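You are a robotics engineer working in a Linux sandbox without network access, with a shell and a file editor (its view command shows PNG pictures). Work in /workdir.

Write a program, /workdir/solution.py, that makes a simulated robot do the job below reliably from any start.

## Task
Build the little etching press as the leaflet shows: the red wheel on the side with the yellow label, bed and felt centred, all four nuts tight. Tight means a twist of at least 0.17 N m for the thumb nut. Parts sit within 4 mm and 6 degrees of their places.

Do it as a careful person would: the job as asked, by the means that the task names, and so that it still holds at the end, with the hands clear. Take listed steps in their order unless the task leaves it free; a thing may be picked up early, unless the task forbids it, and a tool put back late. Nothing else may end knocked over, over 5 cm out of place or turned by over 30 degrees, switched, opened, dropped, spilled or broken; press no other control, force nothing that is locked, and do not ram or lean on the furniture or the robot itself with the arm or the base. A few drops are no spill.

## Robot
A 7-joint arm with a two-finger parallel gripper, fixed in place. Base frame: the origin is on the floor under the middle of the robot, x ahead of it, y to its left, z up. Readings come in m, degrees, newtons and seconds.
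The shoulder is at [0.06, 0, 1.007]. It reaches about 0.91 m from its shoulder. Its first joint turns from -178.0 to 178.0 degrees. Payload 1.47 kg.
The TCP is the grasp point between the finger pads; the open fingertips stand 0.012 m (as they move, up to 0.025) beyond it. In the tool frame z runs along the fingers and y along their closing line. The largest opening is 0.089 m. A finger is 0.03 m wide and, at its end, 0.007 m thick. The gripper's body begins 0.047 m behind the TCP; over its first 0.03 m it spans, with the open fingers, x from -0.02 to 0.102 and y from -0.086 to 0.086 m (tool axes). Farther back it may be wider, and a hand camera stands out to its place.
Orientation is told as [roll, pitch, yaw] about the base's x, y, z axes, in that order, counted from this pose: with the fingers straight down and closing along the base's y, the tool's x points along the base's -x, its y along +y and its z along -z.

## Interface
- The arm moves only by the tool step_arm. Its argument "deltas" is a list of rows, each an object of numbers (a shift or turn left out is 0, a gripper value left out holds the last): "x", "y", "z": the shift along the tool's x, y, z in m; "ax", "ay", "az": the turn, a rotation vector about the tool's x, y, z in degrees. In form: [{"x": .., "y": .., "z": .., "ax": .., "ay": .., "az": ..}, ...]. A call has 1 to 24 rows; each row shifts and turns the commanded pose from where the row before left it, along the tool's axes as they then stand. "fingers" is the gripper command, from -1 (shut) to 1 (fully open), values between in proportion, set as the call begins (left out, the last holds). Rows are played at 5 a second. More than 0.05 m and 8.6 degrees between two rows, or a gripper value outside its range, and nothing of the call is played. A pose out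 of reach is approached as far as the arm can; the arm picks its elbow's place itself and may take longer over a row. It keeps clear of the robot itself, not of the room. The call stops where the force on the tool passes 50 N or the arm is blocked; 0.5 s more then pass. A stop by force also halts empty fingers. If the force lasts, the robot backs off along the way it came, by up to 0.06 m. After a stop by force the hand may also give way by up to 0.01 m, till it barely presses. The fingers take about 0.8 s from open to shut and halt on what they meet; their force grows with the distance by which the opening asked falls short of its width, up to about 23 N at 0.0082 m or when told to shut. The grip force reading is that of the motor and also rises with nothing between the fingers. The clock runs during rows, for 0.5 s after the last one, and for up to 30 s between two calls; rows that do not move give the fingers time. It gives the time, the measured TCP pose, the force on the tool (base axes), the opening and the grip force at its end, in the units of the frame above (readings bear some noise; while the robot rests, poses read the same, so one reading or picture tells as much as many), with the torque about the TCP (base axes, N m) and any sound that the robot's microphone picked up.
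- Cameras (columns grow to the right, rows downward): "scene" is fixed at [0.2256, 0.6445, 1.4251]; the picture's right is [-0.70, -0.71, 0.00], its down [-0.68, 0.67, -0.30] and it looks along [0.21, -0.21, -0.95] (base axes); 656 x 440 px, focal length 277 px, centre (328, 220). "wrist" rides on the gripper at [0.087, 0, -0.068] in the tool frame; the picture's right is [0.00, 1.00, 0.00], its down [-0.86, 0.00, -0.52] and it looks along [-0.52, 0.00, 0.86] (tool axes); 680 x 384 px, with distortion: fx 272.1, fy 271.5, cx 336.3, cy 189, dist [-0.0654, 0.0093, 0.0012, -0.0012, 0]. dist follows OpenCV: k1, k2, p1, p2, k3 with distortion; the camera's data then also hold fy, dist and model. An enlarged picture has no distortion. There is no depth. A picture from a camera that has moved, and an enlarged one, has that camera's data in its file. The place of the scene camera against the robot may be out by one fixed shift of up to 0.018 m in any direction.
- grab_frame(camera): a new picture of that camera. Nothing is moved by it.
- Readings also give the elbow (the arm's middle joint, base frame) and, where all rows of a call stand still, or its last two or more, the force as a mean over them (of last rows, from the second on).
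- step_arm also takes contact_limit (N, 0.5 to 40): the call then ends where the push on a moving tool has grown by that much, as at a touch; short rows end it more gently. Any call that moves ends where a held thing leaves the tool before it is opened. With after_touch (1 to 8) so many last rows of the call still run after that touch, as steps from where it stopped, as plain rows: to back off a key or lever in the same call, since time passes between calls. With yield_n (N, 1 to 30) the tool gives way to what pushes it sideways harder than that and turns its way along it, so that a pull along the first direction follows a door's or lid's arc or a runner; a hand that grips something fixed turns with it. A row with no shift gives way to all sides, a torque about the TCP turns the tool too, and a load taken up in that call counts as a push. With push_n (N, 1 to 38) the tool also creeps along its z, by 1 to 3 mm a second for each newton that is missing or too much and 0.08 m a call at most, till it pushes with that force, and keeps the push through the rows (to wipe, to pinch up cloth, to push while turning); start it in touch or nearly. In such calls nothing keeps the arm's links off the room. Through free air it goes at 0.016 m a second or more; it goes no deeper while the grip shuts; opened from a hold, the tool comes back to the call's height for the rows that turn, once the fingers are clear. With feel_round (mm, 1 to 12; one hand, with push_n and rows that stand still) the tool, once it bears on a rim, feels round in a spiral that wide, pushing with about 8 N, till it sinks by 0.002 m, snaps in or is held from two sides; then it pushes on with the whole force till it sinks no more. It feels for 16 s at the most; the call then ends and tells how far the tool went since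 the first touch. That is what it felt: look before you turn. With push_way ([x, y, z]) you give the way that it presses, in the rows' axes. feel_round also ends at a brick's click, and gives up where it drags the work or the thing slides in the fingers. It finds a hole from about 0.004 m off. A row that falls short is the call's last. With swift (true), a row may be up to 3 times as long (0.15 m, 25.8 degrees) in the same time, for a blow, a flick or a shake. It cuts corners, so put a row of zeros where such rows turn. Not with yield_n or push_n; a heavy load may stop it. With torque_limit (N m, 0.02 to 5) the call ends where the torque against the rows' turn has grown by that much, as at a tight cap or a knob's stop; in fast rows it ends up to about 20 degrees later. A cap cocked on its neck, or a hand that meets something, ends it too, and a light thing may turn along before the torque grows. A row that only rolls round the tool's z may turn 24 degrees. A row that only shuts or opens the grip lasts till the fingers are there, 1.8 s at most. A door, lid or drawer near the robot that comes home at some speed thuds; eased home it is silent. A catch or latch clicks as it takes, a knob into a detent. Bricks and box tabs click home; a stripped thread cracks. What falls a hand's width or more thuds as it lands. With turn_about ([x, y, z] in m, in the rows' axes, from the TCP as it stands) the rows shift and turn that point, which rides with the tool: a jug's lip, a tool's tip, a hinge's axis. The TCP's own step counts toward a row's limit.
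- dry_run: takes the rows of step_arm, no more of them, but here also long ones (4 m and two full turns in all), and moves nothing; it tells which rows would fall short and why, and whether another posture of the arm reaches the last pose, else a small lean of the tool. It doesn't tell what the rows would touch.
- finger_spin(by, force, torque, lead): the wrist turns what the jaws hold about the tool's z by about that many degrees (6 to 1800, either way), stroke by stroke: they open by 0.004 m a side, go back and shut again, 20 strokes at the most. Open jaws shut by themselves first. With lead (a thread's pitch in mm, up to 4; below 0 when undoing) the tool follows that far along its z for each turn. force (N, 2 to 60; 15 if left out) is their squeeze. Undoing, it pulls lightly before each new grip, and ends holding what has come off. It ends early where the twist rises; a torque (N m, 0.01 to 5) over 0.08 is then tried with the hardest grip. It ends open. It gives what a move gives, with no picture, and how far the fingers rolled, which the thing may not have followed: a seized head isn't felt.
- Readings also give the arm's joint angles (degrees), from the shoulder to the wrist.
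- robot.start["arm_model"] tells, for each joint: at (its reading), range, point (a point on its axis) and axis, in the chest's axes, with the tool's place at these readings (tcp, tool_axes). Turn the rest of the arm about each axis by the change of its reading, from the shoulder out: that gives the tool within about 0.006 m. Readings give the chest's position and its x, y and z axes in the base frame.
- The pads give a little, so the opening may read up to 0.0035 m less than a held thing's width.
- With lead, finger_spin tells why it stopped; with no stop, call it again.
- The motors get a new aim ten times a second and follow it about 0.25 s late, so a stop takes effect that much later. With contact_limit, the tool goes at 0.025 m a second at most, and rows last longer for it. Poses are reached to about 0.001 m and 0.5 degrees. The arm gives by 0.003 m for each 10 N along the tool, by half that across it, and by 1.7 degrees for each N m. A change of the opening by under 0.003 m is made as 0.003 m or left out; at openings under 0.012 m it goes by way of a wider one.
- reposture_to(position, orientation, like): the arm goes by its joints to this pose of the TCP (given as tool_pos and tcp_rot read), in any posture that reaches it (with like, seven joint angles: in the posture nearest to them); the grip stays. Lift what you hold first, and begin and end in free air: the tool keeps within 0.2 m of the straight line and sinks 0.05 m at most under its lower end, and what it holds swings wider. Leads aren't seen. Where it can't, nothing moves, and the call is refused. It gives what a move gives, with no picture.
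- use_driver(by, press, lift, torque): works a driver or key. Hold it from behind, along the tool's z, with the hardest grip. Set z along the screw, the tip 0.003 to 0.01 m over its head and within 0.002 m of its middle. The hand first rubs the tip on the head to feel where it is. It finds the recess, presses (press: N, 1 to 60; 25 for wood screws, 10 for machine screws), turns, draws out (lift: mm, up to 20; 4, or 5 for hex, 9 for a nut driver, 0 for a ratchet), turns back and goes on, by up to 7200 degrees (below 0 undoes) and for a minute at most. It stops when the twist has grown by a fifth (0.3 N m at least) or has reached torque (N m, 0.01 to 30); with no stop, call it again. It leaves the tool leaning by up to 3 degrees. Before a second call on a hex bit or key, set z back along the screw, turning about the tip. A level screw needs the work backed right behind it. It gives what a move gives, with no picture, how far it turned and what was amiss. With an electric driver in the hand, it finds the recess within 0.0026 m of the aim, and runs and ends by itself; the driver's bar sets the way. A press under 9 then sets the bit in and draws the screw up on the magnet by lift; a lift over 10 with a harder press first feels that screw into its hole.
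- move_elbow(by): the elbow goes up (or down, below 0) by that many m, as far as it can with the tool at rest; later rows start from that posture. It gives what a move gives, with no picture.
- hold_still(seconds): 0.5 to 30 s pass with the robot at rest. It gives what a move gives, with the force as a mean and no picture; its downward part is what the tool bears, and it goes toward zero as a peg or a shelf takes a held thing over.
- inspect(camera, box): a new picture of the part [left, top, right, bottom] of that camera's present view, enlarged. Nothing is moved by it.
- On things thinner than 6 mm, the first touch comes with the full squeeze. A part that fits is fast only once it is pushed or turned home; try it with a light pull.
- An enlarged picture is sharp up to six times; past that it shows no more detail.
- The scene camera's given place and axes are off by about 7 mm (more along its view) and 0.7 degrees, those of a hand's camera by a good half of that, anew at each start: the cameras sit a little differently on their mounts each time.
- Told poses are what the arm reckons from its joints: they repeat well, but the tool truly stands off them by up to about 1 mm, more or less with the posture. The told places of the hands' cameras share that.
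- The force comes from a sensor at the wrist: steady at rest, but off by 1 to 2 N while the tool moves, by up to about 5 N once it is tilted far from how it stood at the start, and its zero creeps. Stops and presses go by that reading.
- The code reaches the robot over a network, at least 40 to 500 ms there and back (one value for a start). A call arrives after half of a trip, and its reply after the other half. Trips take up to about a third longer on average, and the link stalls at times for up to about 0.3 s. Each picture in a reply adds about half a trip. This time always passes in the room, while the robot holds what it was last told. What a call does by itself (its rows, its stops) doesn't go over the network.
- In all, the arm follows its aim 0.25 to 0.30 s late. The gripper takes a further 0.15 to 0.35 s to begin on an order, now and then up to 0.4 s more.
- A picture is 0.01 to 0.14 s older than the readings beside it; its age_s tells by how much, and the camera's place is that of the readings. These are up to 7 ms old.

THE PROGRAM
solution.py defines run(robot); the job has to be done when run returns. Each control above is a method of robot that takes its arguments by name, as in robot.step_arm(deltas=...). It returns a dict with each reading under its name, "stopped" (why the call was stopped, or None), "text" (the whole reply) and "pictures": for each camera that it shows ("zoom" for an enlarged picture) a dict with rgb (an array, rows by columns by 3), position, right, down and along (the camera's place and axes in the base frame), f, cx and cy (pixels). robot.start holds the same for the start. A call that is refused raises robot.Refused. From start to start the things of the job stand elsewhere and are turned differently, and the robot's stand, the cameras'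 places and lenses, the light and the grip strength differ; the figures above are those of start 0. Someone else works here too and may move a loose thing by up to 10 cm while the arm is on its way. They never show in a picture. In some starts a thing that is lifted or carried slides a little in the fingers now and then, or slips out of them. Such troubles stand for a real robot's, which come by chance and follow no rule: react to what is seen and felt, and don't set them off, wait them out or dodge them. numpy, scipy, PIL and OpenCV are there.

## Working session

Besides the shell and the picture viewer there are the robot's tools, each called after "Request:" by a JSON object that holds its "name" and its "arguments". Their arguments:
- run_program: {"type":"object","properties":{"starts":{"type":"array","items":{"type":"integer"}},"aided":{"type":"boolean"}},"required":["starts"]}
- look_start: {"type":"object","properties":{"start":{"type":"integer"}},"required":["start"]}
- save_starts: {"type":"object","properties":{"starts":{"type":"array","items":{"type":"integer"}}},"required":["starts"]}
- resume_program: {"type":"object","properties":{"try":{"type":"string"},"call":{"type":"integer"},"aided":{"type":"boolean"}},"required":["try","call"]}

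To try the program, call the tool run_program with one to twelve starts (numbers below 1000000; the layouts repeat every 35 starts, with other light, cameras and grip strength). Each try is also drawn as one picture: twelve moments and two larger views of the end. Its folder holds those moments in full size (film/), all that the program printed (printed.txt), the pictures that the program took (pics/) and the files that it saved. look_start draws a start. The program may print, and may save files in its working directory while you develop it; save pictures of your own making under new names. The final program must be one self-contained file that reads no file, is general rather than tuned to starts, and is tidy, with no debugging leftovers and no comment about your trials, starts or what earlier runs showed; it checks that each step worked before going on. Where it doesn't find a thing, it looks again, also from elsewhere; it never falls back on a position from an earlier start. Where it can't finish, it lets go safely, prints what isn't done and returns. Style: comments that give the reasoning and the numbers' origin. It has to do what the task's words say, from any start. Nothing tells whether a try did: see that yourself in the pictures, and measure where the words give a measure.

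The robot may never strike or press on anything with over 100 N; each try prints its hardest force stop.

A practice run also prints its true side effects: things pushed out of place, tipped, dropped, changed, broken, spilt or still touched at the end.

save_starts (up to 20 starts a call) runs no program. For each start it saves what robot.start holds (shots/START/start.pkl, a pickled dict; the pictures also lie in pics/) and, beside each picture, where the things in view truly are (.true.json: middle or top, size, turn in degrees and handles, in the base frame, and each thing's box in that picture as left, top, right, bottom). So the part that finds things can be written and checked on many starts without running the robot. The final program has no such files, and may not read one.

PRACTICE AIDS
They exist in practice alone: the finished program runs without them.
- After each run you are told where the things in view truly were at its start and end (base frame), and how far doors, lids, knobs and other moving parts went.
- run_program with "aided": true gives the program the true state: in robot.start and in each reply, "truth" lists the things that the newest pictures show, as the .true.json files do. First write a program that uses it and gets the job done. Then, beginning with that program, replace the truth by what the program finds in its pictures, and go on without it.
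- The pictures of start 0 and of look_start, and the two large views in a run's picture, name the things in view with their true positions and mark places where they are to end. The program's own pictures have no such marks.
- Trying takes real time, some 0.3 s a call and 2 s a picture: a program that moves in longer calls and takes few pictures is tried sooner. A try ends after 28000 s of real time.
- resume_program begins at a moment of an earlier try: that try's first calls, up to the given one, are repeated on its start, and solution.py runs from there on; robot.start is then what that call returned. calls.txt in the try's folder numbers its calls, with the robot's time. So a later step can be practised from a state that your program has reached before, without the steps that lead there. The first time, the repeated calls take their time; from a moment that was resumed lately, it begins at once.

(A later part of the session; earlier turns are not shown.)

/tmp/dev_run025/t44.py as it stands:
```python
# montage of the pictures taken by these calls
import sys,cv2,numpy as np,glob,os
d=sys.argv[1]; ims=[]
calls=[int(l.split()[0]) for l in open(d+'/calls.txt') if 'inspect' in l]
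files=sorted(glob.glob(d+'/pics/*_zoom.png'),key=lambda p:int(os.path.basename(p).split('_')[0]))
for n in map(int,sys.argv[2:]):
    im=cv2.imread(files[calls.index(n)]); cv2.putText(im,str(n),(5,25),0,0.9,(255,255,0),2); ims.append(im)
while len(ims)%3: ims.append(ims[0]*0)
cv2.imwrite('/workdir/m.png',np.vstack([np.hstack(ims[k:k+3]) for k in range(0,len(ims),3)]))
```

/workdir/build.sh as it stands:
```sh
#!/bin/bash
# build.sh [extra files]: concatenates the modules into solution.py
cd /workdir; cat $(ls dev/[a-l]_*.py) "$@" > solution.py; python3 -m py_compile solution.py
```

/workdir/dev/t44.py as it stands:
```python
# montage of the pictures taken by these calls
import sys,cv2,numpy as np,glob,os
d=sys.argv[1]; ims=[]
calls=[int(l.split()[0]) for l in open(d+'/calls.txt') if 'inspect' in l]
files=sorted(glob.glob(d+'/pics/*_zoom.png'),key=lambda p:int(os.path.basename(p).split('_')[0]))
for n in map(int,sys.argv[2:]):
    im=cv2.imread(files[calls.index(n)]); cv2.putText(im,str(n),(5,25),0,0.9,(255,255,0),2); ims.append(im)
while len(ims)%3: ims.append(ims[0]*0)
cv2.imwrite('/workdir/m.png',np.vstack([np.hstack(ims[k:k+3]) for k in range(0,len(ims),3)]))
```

Request:
{"name": "run_program", "arguments": {"starts": [28,29,30,31,32,33,34,62], "aided": false}}

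```text
start 28: the program ran to its end; ended at 2339 s after 771 calls; force stops 0; side effects: none; picture: runs/032_start28/film.png
truly, at the start (base frame, m): press frame middle [0.414, 0.44, 0.795], turned 57.0 degrees; drive roller middle [0.27, 0.548, 0.778], turned -41.0 degrees; press bed middle [0.245, 0.698, 0.76], turned -42.0 degrees; felt pad middle [0.235, 0.692, 0.771], turned -78.0 degrees; top roller middle [0.23, 0.657, 0.761], turned 46.0 degrees; brass bearing middle [0.436, 0.328, 0.752], turned 118.0 degrees; pressure block middle [0.555, 0.356, 0.756], turned 111.0 degrees; yoke bar middle [0.583, 0.375, 0.761], turned -45.0 degrees; brass bearing middle [0.598, 0.301, 0.756], turned -7.0 degrees; pressure block middle [0.729, 0.287, 0.753], turned -166.0 degrees; yoke bar middle [0.658, 0.3, 0.761], turned -45.0 degrees; thumb nut middle [0.477, 0.363, 0.749], turned 20.0 degrees; thumb nut middle [0.523, 0.271, 0.755], turned 152.0 degrees; thumb nut middle [0.525, 0.211, 0.755], turned 65.0 degrees; thumb nut middle [0.72, 0.221, 0.747], turned -107.0 degrees; fittings board middle [0.571, 0.288, 0.748], turned -45.0 degrees
truly, at the end (base frame, m): press frame middle [0.414, 0.44, 0.795], turned 57.0 degrees; drive roller middle [0.424, 0.435, 0.774], turned 57.0 degrees; press bed middle [0.415, 0.442, 0.79], turned -123.0 degrees; felt pad middle [0.415, 0.44, 0.794], turned -124.0 degrees; top roller middle [0.413, 0.442, 0.809], turned -123.0 degrees; pressure block middle [0.383, 0.46, 0.824], turned 57.0 degrees; yoke bar middle [0.383, 0.461, 0.837], turned -123.0 degrees; brass bearing middle [0.445, 0.421, 0.77], turned 57.0 degrees; pressure block middle [0.445, 0.42, 0.824], turned -123.0 degrees; yoke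 bar middle [0.445, 0.421, 0.837], turned -123.0 degrees; thumb nut middle [0.398, 0.483, 0.849], turned 78.0 degrees; thumb nut middle [0.431, 0.398, 0.849], turned -148.0 degrees; thumb nut middle [0.46, 0.443, 0.849], turned 123.0 degrees; thumb nut middle [0.368, 0.438, 0.849], turned 102.0 degrees; fittings board middle [0.571, 0.288, 0.748], turned -45.0 degrees; press leaflet middle [0.562, 0.62, 0.873], turned -46.0 degrees
Looking again: the felt is not where it was.
Looking again: the felt is not where it was.
Looking again: the thumb nut slipped from the jaws.
The press is built.

start 29: the program ran to its end; ended at 1985 s after 639 calls; force stops 0; side effects: none; picture: runs/032_start29/film.png
truly, at the start (base frame, m): press frame middle [0.423, 0.42, 0.795], turned -50.0 degrees; drive roller middle [0.252, 0.475, 0.778], turned -48.0 degrees; press bed middle [0.243, 0.627, 0.76], turned -48.0 degrees; felt pad middle [0.204, 0.552, 0.805], turned -140.0 degrees; top roller middle [0.199, 0.538, 0.763], turned 171.0 degrees; brass bearing middle [0.45, 0.265, 0.751], turned -133.0 degrees; pressure block middle [0.647, 0.309, 0.748], turned 151.0 degrees; yoke bar middle [0.583, 0.304, 0.761], turned -45.0 degrees; brass bearing middle [0.559, 0.269, 0.756], turned 105.0 degrees; pressure block middle [0.683, 0.1, 0.748], turned -104.0 degrees; yoke bar middle [0.658, 0.229, 0.761], turned -45.0 degrees; thumb nut middle [0.494, 0.25, 0.755], turned -24.0 degrees; thumb nut middle [0.575, 0.187, 0.755], turned -176.0 degrees; thumb nut middle [0.501, 0.17, 0.755], turned 40.0 degrees; thumb nut middle [0.75, 0.136, 0.747], turned -159.0 degrees; press leaflet middle [0.56, 0.546, 0.873], turned -45.0 degrees
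truly, at the end (base frame, m): press frame middle [0.423, 0.42, 0.795], turned -50.0 degrees; drive roller middle [0.416, 0.413, 0.774], turned -50.0 degrees; press bed middle [0.423, 0.42, 0.79], turned -50.0 degrees; felt pad middle [0.424, 0.419, 0.794], turned -50.0 degrees; top roller middle [0.424, 0.419, 0.809], turned 130.0 degrees; brass bearing middle [0.451, 0.443, 0.77], turned 130.0 degrees; pressure block middle [0.395, 0.396, 0.824], turned -50.0 degrees; yoke bar middle [0.451, 0.443, 0.837], turned -50.0 degrees; brass bearing middle [0.395, 0.396, 0.77], turned -50.0 degrees; pressure block middle [0.451, 0.444, 0.824], turned -51.0 degrees; yoke bar middle [0.395, 0.396, 0.837], turned -51.0 degrees; thumb nut middle [0.469, 0.423, 0.849], turned 4.0 degrees; thumb nut middle [0.412, 0.375, 0.849], turned -157.0 degrees; thumb nut middle [0.377, 0.417, 0.849], turned 70.0 degrees; thumb nut middle [0.434, 0.464, 0.849], turned 174.0 degrees; press leaflet middle [0.561, 0.545, 0.873], turned -45.0 degrees
The press is built.

start 30: the program ran to its end; ended at 2188 s after 660 calls; force stops 0; side effects: none; picture: runs/032_start30/film.png
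truly, at the start (base frame, m): press frame middle [0.327, 0.406, 0.795], turned 139.0 degrees; drive roller middle [0.162, 0.447, 0.778], turned -45.0 degrees; press bed middle [0.146, 0.599, 0.76], turned -45.0 degrees; felt pad middle [0.051, 0.546, 0.758], turned -45.0 degrees; top roller middle [0.116, 0.481, 0.77], turned -45.0 degrees; brass bearing middle [0.384, 0.163, 0.756], turned 146.0 degrees; pressure block middle [0.485, 0.165, 0.756], turned -45.0 degrees; yoke bar middle [0.477, 0.269, 0.761], turned -45.0 degrees; brass bearing middle [0.448, 0.202, 0.756], turned -45.0 degrees; pressure block middle [0.663, 0.198, 0.748], turned -24.0 degrees; yoke bar middle [0.552, 0.194, 0.761], turned -45.0 degrees; thumb nut middle [0.373, 0.221, 0.755], turned -87.0 degrees; thumb nut middle [0.428, 0.175, 0.755], turned 131.0 degrees; thumb nut middle [0.407, 0.117, 0.755], turned -98.0 degrees; thumb nut middle [0.561, 0.056, 0.747], turned -17.0 degrees; fittings board middle [0.465, 0.182, 0.748], turned -45.0 degrees
truly, at the end (base frame, m): press frame middle [0.328, 0.406, 0.795], turned 139.0 degrees; drive roller middle [0.336, 0.415, 0.774], turned 139.0 degrees; press bed middle [0.329, 0.405, 0.79], turned 139.0 degrees; felt pad middle [0.327, 0.406, 0.794], turned 139.0 degrees; top roller middle [0.329, 0.406, 0.809], turned -41.0 degrees; brass bearing middle [0.352, 0.433, 0.77], turned 139.0 degrees; pressure block middle [0.303, 0.378, 0.824], turned -40.0 degrees; yoke bar middle [0.304, 0.378, 0.837], turned -41.0 degrees; brass bearing middle [0.303, 0.378, 0.77], turned -41.0 degrees; pressure block middle [0.352, 0.433, 0.824], turned 139.0 degrees; yoke bar middle [0.352, 0.433, 0.837], turned -41.0 degrees; thumb nut middle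 [0.283, 0.395, 0.849], turned 2.0 degrees; thumb nut middle [0.372, 0.416, 0.849], turned -154.0 degrees; thumb nut middle [0.332, 0.451, 0.849], turned -7.0 degrees; thumb nut middle [0.324, 0.36, 0.849], turned 44.0 degrees; press leaflet middle [0.454, 0.51, 0.873], turned -45.0 degrees
Looking again: the jaws did not get the thumb nut.
The press is built.

start 31: the program ran to its end; ended at 1968 s after 652 calls; force stops 0; side effects: none; picture: runs/032_start31/film.png
truly, at the start (base frame, m): press frame middle [0.447, 0.178, 0.795], turned 15.0 degrees; drive roller middle [0.431, 0.302, 0.778], turned -90.0 degrees; press bed middle [0.527, 0.42, 0.76], turned -90.0 degrees; felt pad middle [0.422, 0.45, 0.758], turned -90.0 degrees; top roller middle [0.422, 0.358, 0.77], turned -90.0 degrees; brass bearing middle [0.436, 0.041, 0.748], turned 84.0 degrees; pressure block middle [0.46, -0.126, 0.756], turned -90.0 degrees; yoke bar middle [0.527, -0.047, 0.761], turned -90.0 degrees; brass bearing middle [0.472, -0.048, 0.756], turned 135.0 degrees; pressure block middle [0.424, -0.249, 0.748], turned 73.0 degrees; yoke bar middle [0.527, -0.153, 0.761], turned -90.0 degrees; thumb nut middle [0.482, 0.001, 0.755], turned -82.0 degrees; thumb nut middle [0.395, -0.073, 0.755], turned -90.0 degrees; thumb nut middle [0.412, -0.014, 0.755], turned -51.0 degrees; thumb nut middle [0.572, -0.207, 0.75], turned 24.0 degrees; press leaflet middle [0.682, 0.14, 0.873], turned -90.0 degrees
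truly, at the end (base frame, m): press frame middle [0.447, 0.178, 0.795], turned 15.0 degrees; drive roller middle [0.45, 0.166, 0.774], turned 16.0 degrees; press bed middle [0.448, 0.178, 0.79], turned 15.0 degrees; felt pad middle [0.446, 0.178, 0.794], turned -165.0 degrees; top roller middle [0.447, 0.177, 0.809], turned -165.0 degrees; brass bearing middle [0.437, 0.214, 0.77], turned -165.0 degrees; pressure block middle [0.437, 0.213, 0.824], turned 15.0 degrees; yoke bar middle [0.438, 0.214, 0.837], turned -165.0 degrees; brass bearing middle [0.457, 0.142, 0.77], turned -165.0 degrees; pressure block middle [0.456, 0.142, 0.824], turned -165.0 degrees; yoke bar middle [0.457, 0.142, 0.837], turned 15.0 degrees; thumb nut middle [0.463, 0.221, 0.849], turned -4.0 degrees; thumb nut middle [0.483, 0.15, 0.849], turned 74.0 degrees; thumb nut middle [0.43, 0.136, 0.849], turned 105.0 degrees; thumb nut middle [0.411, 0.207, 0.849], turned 30.0 degrees; press leaflet middle [0.682, 0.14, 0.873], turned -90.0 degrees
The press is built.

start 32: the program ran to its end; ended at 1974 s after 642 calls; force stops 0; side effects: none; picture: runs/032_start32/film.png
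truly, at the start (base frame, m): press frame middle [0.51, 0.178, 0.795], turned -86.0 degrees; drive roller middle [0.428, 0.35, 0.778], turned -86.0 degrees; press bed middle [0.515, 0.474, 0.76], turned -86.0 degrees; felt pad middle [0.412, 0.432, 0.799], turned 91.0 degrees; top roller middle [0.416, 0.434, 0.761], turned 90.0 degrees; brass bearing middle [0.46, 0.028, 0.756], turned -90.0 degrees; pressure block middle [0.46, -0.076, 0.756], turned -90.0 degrees; yoke bar middle [0.527, 0.003, 0.761], turned -90.0 degrees; brass bearing middle [0.46, -0.024, 0.756], turned -90.0 degrees; pressure block middle [0.567, -0.169, 0.751], turned 57.0 degrees; yoke bar middle [0.527, -0.103, 0.761], turned -90.0 degrees; thumb nut middle [0.395, 0.031, 0.755], turned -90.0 degrees; thumb nut middle [0.382, -0.056, 0.755], turned 99.0 degrees; thumb nut middle [0.404, 0.092, 0.747], turned 143.0 degrees; thumb nut middle [0.441, -0.146, 0.755], turned -38.0 degrees; roller board middle [0.448, 0.439, 0.756], turned -86.0 degrees
truly, at the end (base frame, m): press frame middle [0.51, 0.178, 0.795], turned -86.0 degrees; drive roller middle [0.5, 0.177, 0.774], turned -86.0 degrees; press bed middle [0.51, 0.178, 0.79], turned 94.0 degrees; felt pad middle [0.511, 0.18, 0.794], turned -86.0 degrees; top roller middle [0.51, 0.178, 0.809], turned 94.0 degrees; pressure block middle [0.547, 0.181, 0.824], turned -86.0 degrees; yoke bar middle [0.547, 0.181, 0.837], turned -86.0 degrees; brass bearing middle [0.474, 0.175, 0.77], turned -86.0 degrees; pressure block middle [0.474, 0.175, 0.824], turned 94.0 degrees; yoke bar middle [0.473, 0.176, 0.837], turned -85.0 degrees; thumb nut middle [0.471, 0.202, 0.849], turned 112.0 degrees; thumb nut middle [0.475, 0.149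, 0.849], turned 28.0 degrees; thumb nut middle [0.549, 0.154, 0.849], turned 72.0 degrees; thumb nut middle [0.545, 0.208, 0.849], turned -19.0 degrees; press leaflet middle [0.685, 0.184, 0.873], turned -91.0 degrees; roller board middle [0.448, 0.439, 0.756], turned -86.0 degrees
Looking again: the fingers met something beside the drive roller.
Looking again: the thumb nut slipped from the jaws.
The press is built.

start 33: the program ran to its end; ended at 2274 s after 628 calls; force stops 0; side effects: none; picture: runs/032_start33/film.png
truly, at the start (base frame, m): press frame middle [0.349, 0.502, 0.795], turned -44.0 degrees; drive roller middle [0.194, 0.556, 0.778], turned -47.0 degrees; press bed middle [0.183, 0.708, 0.76], turned -47.0 degrees; felt pad middle [0.086, 0.658, 0.758], turned -47.0 degrees; top roller middle [0.149, 0.591, 0.77], turned -47.0 degrees; brass bearing middle [0.447, 0.345, 0.756], turned -45.0 degrees; pressure block middle [0.52, 0.271, 0.756], turned -45.0 degrees; yoke bar middle [0.512, 0.375, 0.761], turned -45.0 degrees; brass bearing middle [0.592, 0.34, 0.756], turned -138.0 degrees; pressure block middle [0.648, 0.317, 0.748], turned -71.0 degrees; yoke bar middle [0.587, 0.3, 0.761], turned -45.0 degrees; thumb nut middle [0.36, 0.341, 0.747], turned 120.0 degrees; thumb nut middle [0.421, 0.283, 0.755], turned 65.0 degrees; thumb nut middle [0.474, 0.25, 0.755], turned 91.0 degrees; thumb nut middle [0.534, 0.173, 0.755], turned -161.0 degrees; fittings board middle [0.5, 0.288, 0.748], turned -45.0 degrees
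truly, at the end (base frame, m): press frame middle [0.349, 0.502, 0.795], turned -44.0 degrees; drive roller middle [0.341, 0.494, 0.774], turned -44.0 degrees; press bed middle [0.349, 0.501, 0.79], turned 136.0 degrees; felt pad middle [0.349, 0.501, 0.794], turned -44.0 degrees; top roller middle [0.348, 0.502, 0.809], turned -44.0 degrees; brass bearing middle [0.374, 0.528, 0.77], turned 136.0 degrees; pressure block middle [0.374, 0.528, 0.824], turned -44.0 degrees; yoke bar middle [0.375, 0.528, 0.837], turned -44.0 degrees; brass bearing middle [0.323, 0.475, 0.77], turned -44.0 degrees; pressure block middle [0.323, 0.474, 0.824], turned -44.0 degrees; yoke bar middle [0.323, 0.474, 0.837], turned -44.0 degrees; thumb nut middle [0.394, 0.509, 0.849], turned -94.0 degrees; thumb nut middle [0.304, 0.494, 0.849], turned 89.0 degrees; thumb nut middle [0.343, 0.456, 0.849], turned 105.0 degrees; thumb nut middle [0.355, 0.547, 0.849], turned 34.0 degrees; press leaflet middle [0.489, 0.616, 0.873], turned -45.0 degrees
The press is built.

start 34: the program ran to its end; ended at 2487 s after 762 calls; force stops 0; side effects: none; picture: runs/032_start34/film.png
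truly, at the start (base frame, m): press frame middle [0.287, 0.418, 0.795], turned -52.0 degrees; drive roller middle [0.128, 0.476, 0.778], turned -42.0 degrees; press bed middle [0.106, 0.627, 0.76], turned -42.0 degrees; felt pad middle [0.013, 0.57, 0.758], turned -42.0 degrees; top roller middle [0.004, 0.521, 0.761], turned -139.0 degrees; brass bearing middle [0.355, 0.321, 0.748], turned -118.0 degrees; pressure block middle [0.536, 0.276, 0.748], turned -49.0 degrees; yoke bar middle [0.441, 0.304, 0.761], turned -45.0 degrees; brass bearing middle [0.425, 0.207, 0.756], turned 89.0 degrees; pressure block middle [0.578, 0.112, 0.748], turned -16.0 degrees; yoke bar middle [0.516, 0.229, 0.761], turned -45.0 degrees; thumb nut middle [0.3, 0.228, 0.755], turned 102.0 degrees; thumb nut middle [0.366, 0.176, 0.755], turned -69.0 degrees; thumb nut middle [0.404, 0.154, 0.755], turned -45.0 degrees; thumb nut middle [0.502, 0.041, 0.747], turned 155.0 degrees; roller board middle [0.081, 0.555, 0.756], turned -42.0 degrees
truly, at the end (base frame, m): press frame middle [0.287, 0.418, 0.795], turned -52.0 degrees; drive roller middle [0.278, 0.411, 0.774], turned -52.0 degrees; press bed middle [0.287, 0.419, 0.79], turned 129.0 degrees; felt pad middle [0.287, 0.418, 0.794], turned -52.0 degrees; top roller middle [0.287, 0.419, 0.809], turned 128.0 degrees; brass bearing middle [0.258, 0.396, 0.77], turned 128.0 degrees; pressure block middle [0.316, 0.442, 0.824], turned -52.0 degrees; yoke bar middle [0.316, 0.442, 0.837], turned -52.0 degrees; brass bearing middle [0.316, 0.441, 0.77], turned -52.0 degrees; pressure block middle [0.258, 0.396, 0.824], turned 128.0 degrees; yoke bar middle [0.257, 0.396, 0.837], turned -52.0 degrees; thumb nut middle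 [0.333, 0.42, 0.849], turned 59.0 degrees; thumb nut middle [0.241, 0.417, 0.849], turned -128.0 degrees; thumb nut middle [0.275, 0.374, 0.849], turned -101.0 degrees; thumb nut middle [0.299, 0.463, 0.849], turned -1.0 degrees; press leaflet middle [0.419, 0.546, 0.873], turned -45.0 degrees
Looking again: the jaws did not get the thumb nut.
The press is built.

start 62: the program ran to its end; ended at 2059 s after 672 calls; force stops 0; side effects: none; picture: runs/032_start62/film.png
truly, at the start (base frame, m): press frame middle [0.43, 0.493, 0.795], turned -50.0 degrees; drive roller middle [0.267, 0.549, 0.778], turned -44.0 degrees; press bed middle [0.25, 0.7, 0.76], turned -44.0 degrees; felt pad middle [0.155, 0.646, 0.758], turned -44.0 degrees; top roller middle [0.221, 0.582, 0.77], turned -44.0 degrees; brass bearing middle [0.472, 0.362, 0.751], turned 63.0 degrees; pressure block middle [0.591, 0.271, 0.756], turned -45.0 degrees; yoke bar middle [0.583, 0.375, 0.761], turned -45.0 degrees; brass bearing middle [0.554, 0.308, 0.756], turned -45.0 degrees; pressure block middle [0.655, 0.13, 0.748], turned 45.0 degrees; yoke bar middle [0.658, 0.3, 0.761], turned -45.0 degrees; thumb nut middle [0.47, 0.301, 0.755], turned -45.0 degrees; thumb nut middle [0.508, 0.263, 0.755], turned -45.0 degrees; thumb nut middle [0.546, 0.225, 0.755], turned -45.0 degrees; thumb nut middle [0.666, 0.214, 0.749], turned 10.0 degrees; fittings board middle [0.571, 0.288, 0.748], turned -45.0 degrees
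truly, at the end (base frame, m): press frame middle [0.43, 0.493, 0.795], turned -50.0 degrees; drive roller middle [0.422, 0.487, 0.774], turned -50.0 degrees; press bed middle [0.429, 0.493, 0.79], turned -51.0 degrees; felt pad middle [0.43, 0.493, 0.794], turned 130.0 degrees; top roller middle [0.43, 0.493, 0.809], turned -50.0 degrees; pressure block middle [0.458, 0.516, 0.824], turned 130.0 degrees; yoke bar middle [0.459, 0.516, 0.837], turned -50.0 degrees; brass bearing middle [0.401, 0.469, 0.77], turned -50.0 degrees; pressure block middle [0.401, 0.469, 0.824], turned 130.0 degrees; yoke bar middle [0.402, 0.469, 0.837], turned -51.0 degrees; thumb nut middle [0.476, 0.496, 0.849], turned 102.0 degrees; thumb nut middle [0.384, 0.49, 0.849], turned -71.0 degrees; thumb nut middle [0.419, 0.449, 0.849], turned 74.0 degrees; thumb nut middle [0.441, 0.537, 0.849], turned -53.0 degrees; press leaflet middle [0.533, 0.647, 0.873], turned -46.0 degrees; roller board middle [0.222, 0.629, 0.756], turned -44.0 degrees
Looking again: the thumb nut slipped from the jaws.
The press is built.
```

View /workdir/runs/032_start28/film.png

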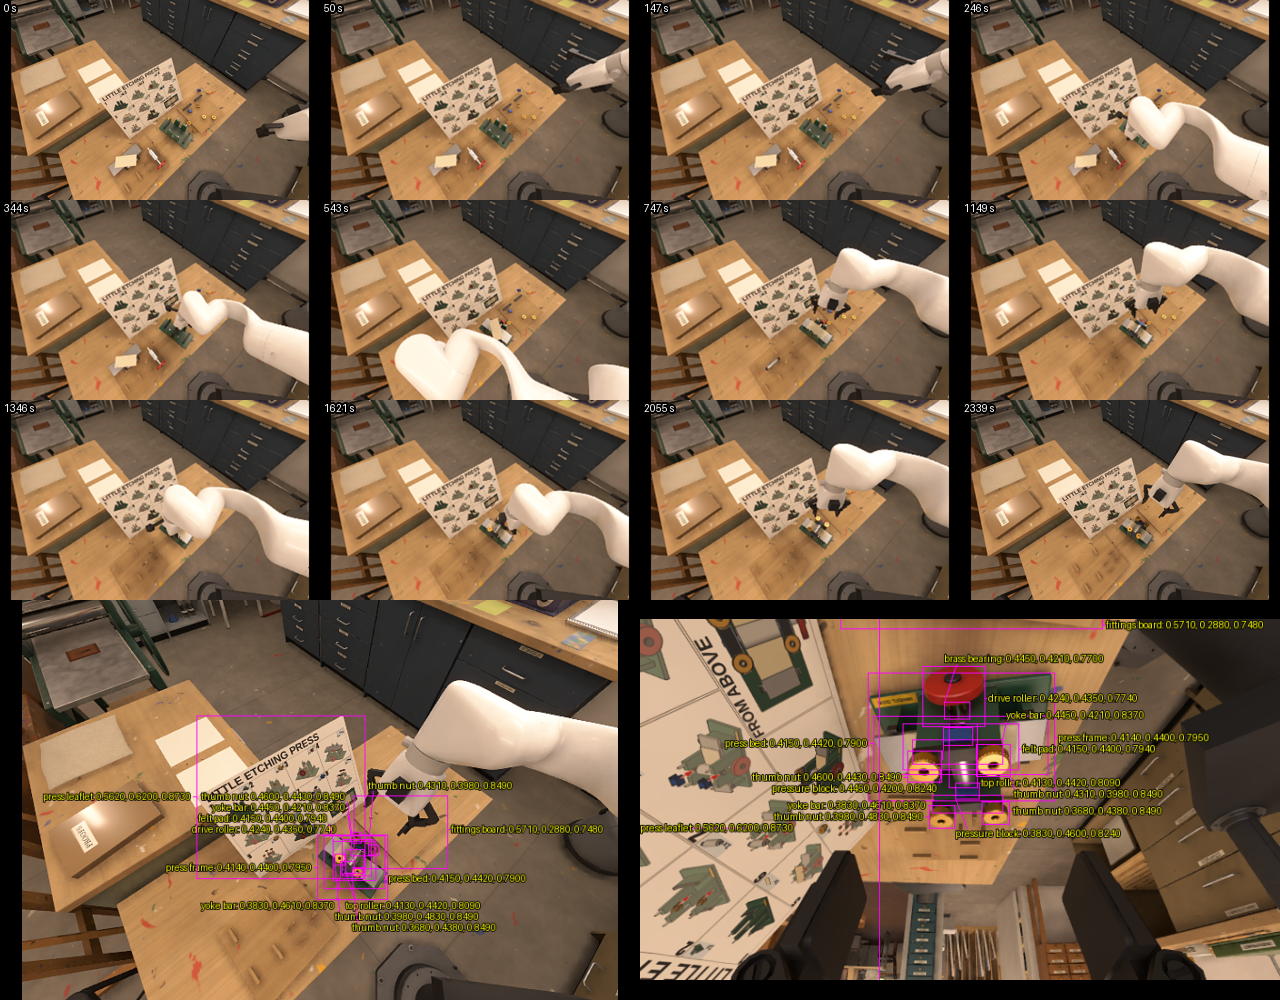

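```bash
cd /workdir; md5sum solution.py; cp solution.py dev/solution_run032.py; grep -h -B2 -A6 "did not get the thumb" runs/02[0-46]_*/log.txt | cut -c1-190 | head -50; for s in 30 34; do echo $s; grep -c finger_spin runs/032_start$s/calls.txt; done
```

```text
26189808564a7de58787f8767e7d43c9  solution.py
30
16
34
16
```

```bash
cd /workdir && for d in 032_start30 032_start34 025_start27; do echo $d; python - <<EOF
L=[l.split() for l in open('runs/$d/calls.txt')]
s=''.join({'inspect':'I','step_arm':'s','finger_spin':'F','hold_still':'h'}.get(l[3],'e') for l in L)
import re
for m in re.finditer('I{6}',s):
    if float(L[m.start()][1])>300: print(L[m.start()], s[m.start()-45:m.start()+1], [L[k][0] for k in range(m.start()-22,m.start()) if s[k]=='I']); break
EOF
done
```

```text
032_start30
['446', '1127.5', 's', 'inspect'] sssssIshssssssIIssIIsIIssIIsIssIsssIsssssssssI ['426', '427', '429', '432', '436']
032_start34
['559', '1407.8', 's', 'inspect'] sssssssIshssssssIIssIIsIIssIIsIssIssIssssssssI ['537', '538', '541', '542', '544', '547', '550']
025_start27
['452', '1376.8', 's', 'inspect'] sssssssIshsFssFssFFsssIIssIIsIssIsssIssssssssI ['430', '433', '434', '436', '439', '443']
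```

```bash
cd /workdir && python dev/t44.py runs/032_start30 429 432 436 && cp m.png m0.png && python dev/t44.py runs/032_start34 544 547 550 && cp m.png m1.png && python dev/t44.py runs/025_start27 436 439 443 && python - <<'EOF'
import cv2,numpy as np
im=np.vstack([cv2.imread('/workdir/'+f) for f in ('m0.png','m1.png','m.png')]); cv2.imwrite('/workdir/m.png',cv2.resize(im,None,fx=.7,fy=.7,interpolation=cv2.INTER_AREA))
EOF
sed -n 436,447p runs/032_start30/calls.txt | tr '\n' ';'
```

```text
436 1106.7 s inspect;437 1107.9 s step_arm;438 1111.0 s step_arm;439 1113.5 s step_arm;440 1115.3 s step_arm;441 1117.1 s step_arm;442 1119.3 s step_arm;443 1120.4 s step_arm;444 1122.7 s step_arm;445 1127.1 s step_arm;446 1127.5 s inspect;447 1128.1 s inspect;
```

View /workdir/m.png

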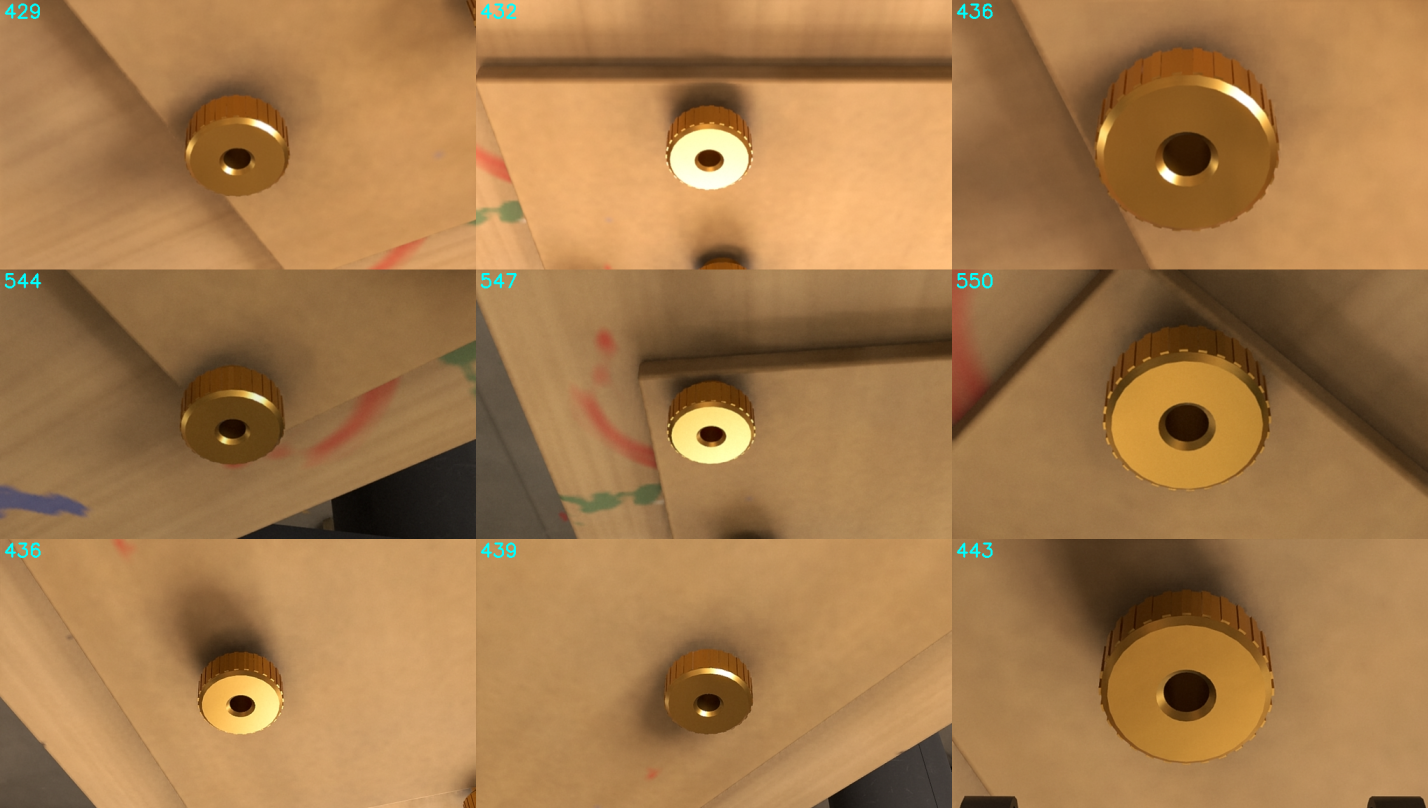

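```bash
cd /workdir && cat > solution.py <<'EOF'
def run(robot):
    s = robot.start
    print({k: s[k] for k in ('t', 'tool_pos', 'tcp_rot', 'force', 'grip_width', 'finger_force', 'stopped')})
    print(s['text'][:600])
    r = robot.grab_frame(camera='wrist')
    print([(t['centre'], t['tilt']) for t in r['truth'] if 'nut' in t['name']])
    r = robot.hold_still(seconds=1)
    print({k: r[k] for k in ('t', 'tool_pos', 'force', 'grip_width', 'finger_force', 'stopped')})
EOF
```

```text
(no output)
```

Request:
{"name": "resume_program", "arguments": {"try": "032_start30", "call": 440, "aided": true}}

```text
start 30: the program ran to its end; ended at 1118 s after 2 calls; force stops 0; side effects: none; picture: runs/033_start30/film.png
truly, at the start (base frame, m): press frame middle [0.327, 0.406, 0.795], turned 139.0 degrees; drive roller middle [0.162, 0.447, 0.778], turned -45.0 degrees; press bed middle [0.146, 0.599, 0.76], turned -45.0 degrees; felt pad middle [0.051, 0.546, 0.758], turned -45.0 degrees; top roller middle [0.116, 0.481, 0.77], turned -45.0 degrees; brass bearing middle [0.384, 0.163, 0.756], turned 146.0 degrees; pressure block middle [0.485, 0.165, 0.756], turned -45.0 degrees; yoke bar middle [0.477, 0.269, 0.761], turned -45.0 degrees; brass bearing middle [0.448, 0.202, 0.756], turned -45.0 degrees; pressure block middle [0.663, 0.198, 0.748], turned -24.0 degrees; yoke bar middle [0.552, 0.194, 0.761], turned -45.0 degrees; thumb nut middle [0.373, 0.221, 0.755], turned -87.0 degrees; thumb nut middle [0.428, 0.175, 0.755], turned 131.0 degrees; thumb nut middle [0.407, 0.117, 0.755], turned -98.0 degrees; thumb nut middle [0.561, 0.056, 0.747], turned -17.0 degrees; fittings board middle [0.465, 0.182, 0.748], turned -45.0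 degrees
truly, at the end (base frame, m): press frame middle [0.327, 0.406, 0.795], turned 139.0 degrees; drive roller middle [0.335, 0.415, 0.774], turned 139.0 degrees; press bed middle [0.329, 0.405, 0.79], turned 139.0 degrees; felt pad middle [0.327, 0.406, 0.794], turned 139.0 degrees; top roller middle [0.329, 0.406, 0.809], turned -41.0 degrees; brass bearing middle [0.352, 0.434, 0.77], turned 139.0 degrees; pressure block middle [0.303, 0.378, 0.824], turned -42.0 degrees; yoke bar middle [0.303, 0.377, 0.837], turned -41.0 degrees; brass bearing middle [0.303, 0.377, 0.77], turned -41.0 degrees; pressure block middle [0.352, 0.433, 0.824], turned 139.0 degrees; yoke bar middle [0.352, 0.433, 0.837], turned -41.0 degrees; thumb nut middle [0.425, 0.241, 0.755], turned -83.0 degrees; thumb nut middle [0.428, 0.175, 0.755], turned 131.0 degrees; thumb nut middle [0.407, 0.117, 0.755], turned -98.0 degrees; thumb nut middle [0.561, 0.056, 0.747], turned -17.0 degrees; fittings board middle [0.465, 0.182, 0.748], turned -45.0 degrees
{'t': 1115.3, 'tool_pos': [0.3732, 0.2215, 0.7785], 'tcp_rot': [0.2, 0.1, -156.9], 'force': [-0.9, 0.0, 0.2], 'grip_width': 0.0161, 'finger_force': 0.0, 'stopped': None}
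t: 1115.3
tool_pos: [0.3732, 0.2215, 0.7785]
tcp_rot: [0.2, 0.1, -156.9]
force: [-0.9, 0.0, 0.2]
mean force: [-0.97, 0.04, 0.2]
moment: [0.0, -0.13, -0.02]
grip_width: 0.0161
finger_force: 0.0
joint angles: [15.7, 5.9, 19.1, 147.0, -4.6, 27.4, 15.7]
elbow: [0.132, 0.038, 1.2929]
joints allow a turn about the tool's z of: [160.0, -230.0]
chest position: [0.0, 0.0, 1.0071]
chest axes: [[1.0, 0.0, 0.0], [0.0, 1.0, 0.0], [0.0, 0.0, 1.0]]
[([0.425, 0.241, 0.755], 0), ([0.428, 0.175, 0.755], 0), ([0.407, 0.117, 0.755], 0), ([0.561, 0.056, 0.747], 0)]
{'t': 1117.5, 'tool_pos': [0.3732, 0.2215, 0.7785], 'force': [-1.0, -0.1, 0.2], 'grip_width': 0.0161, 'finger_force': 0.1, 'stopped': None}
```

```bash
cd /workdir && ./build.sh && md5sum solution.py
```

```text
26189808564a7de58787f8767e7d43c9  solution.py
```

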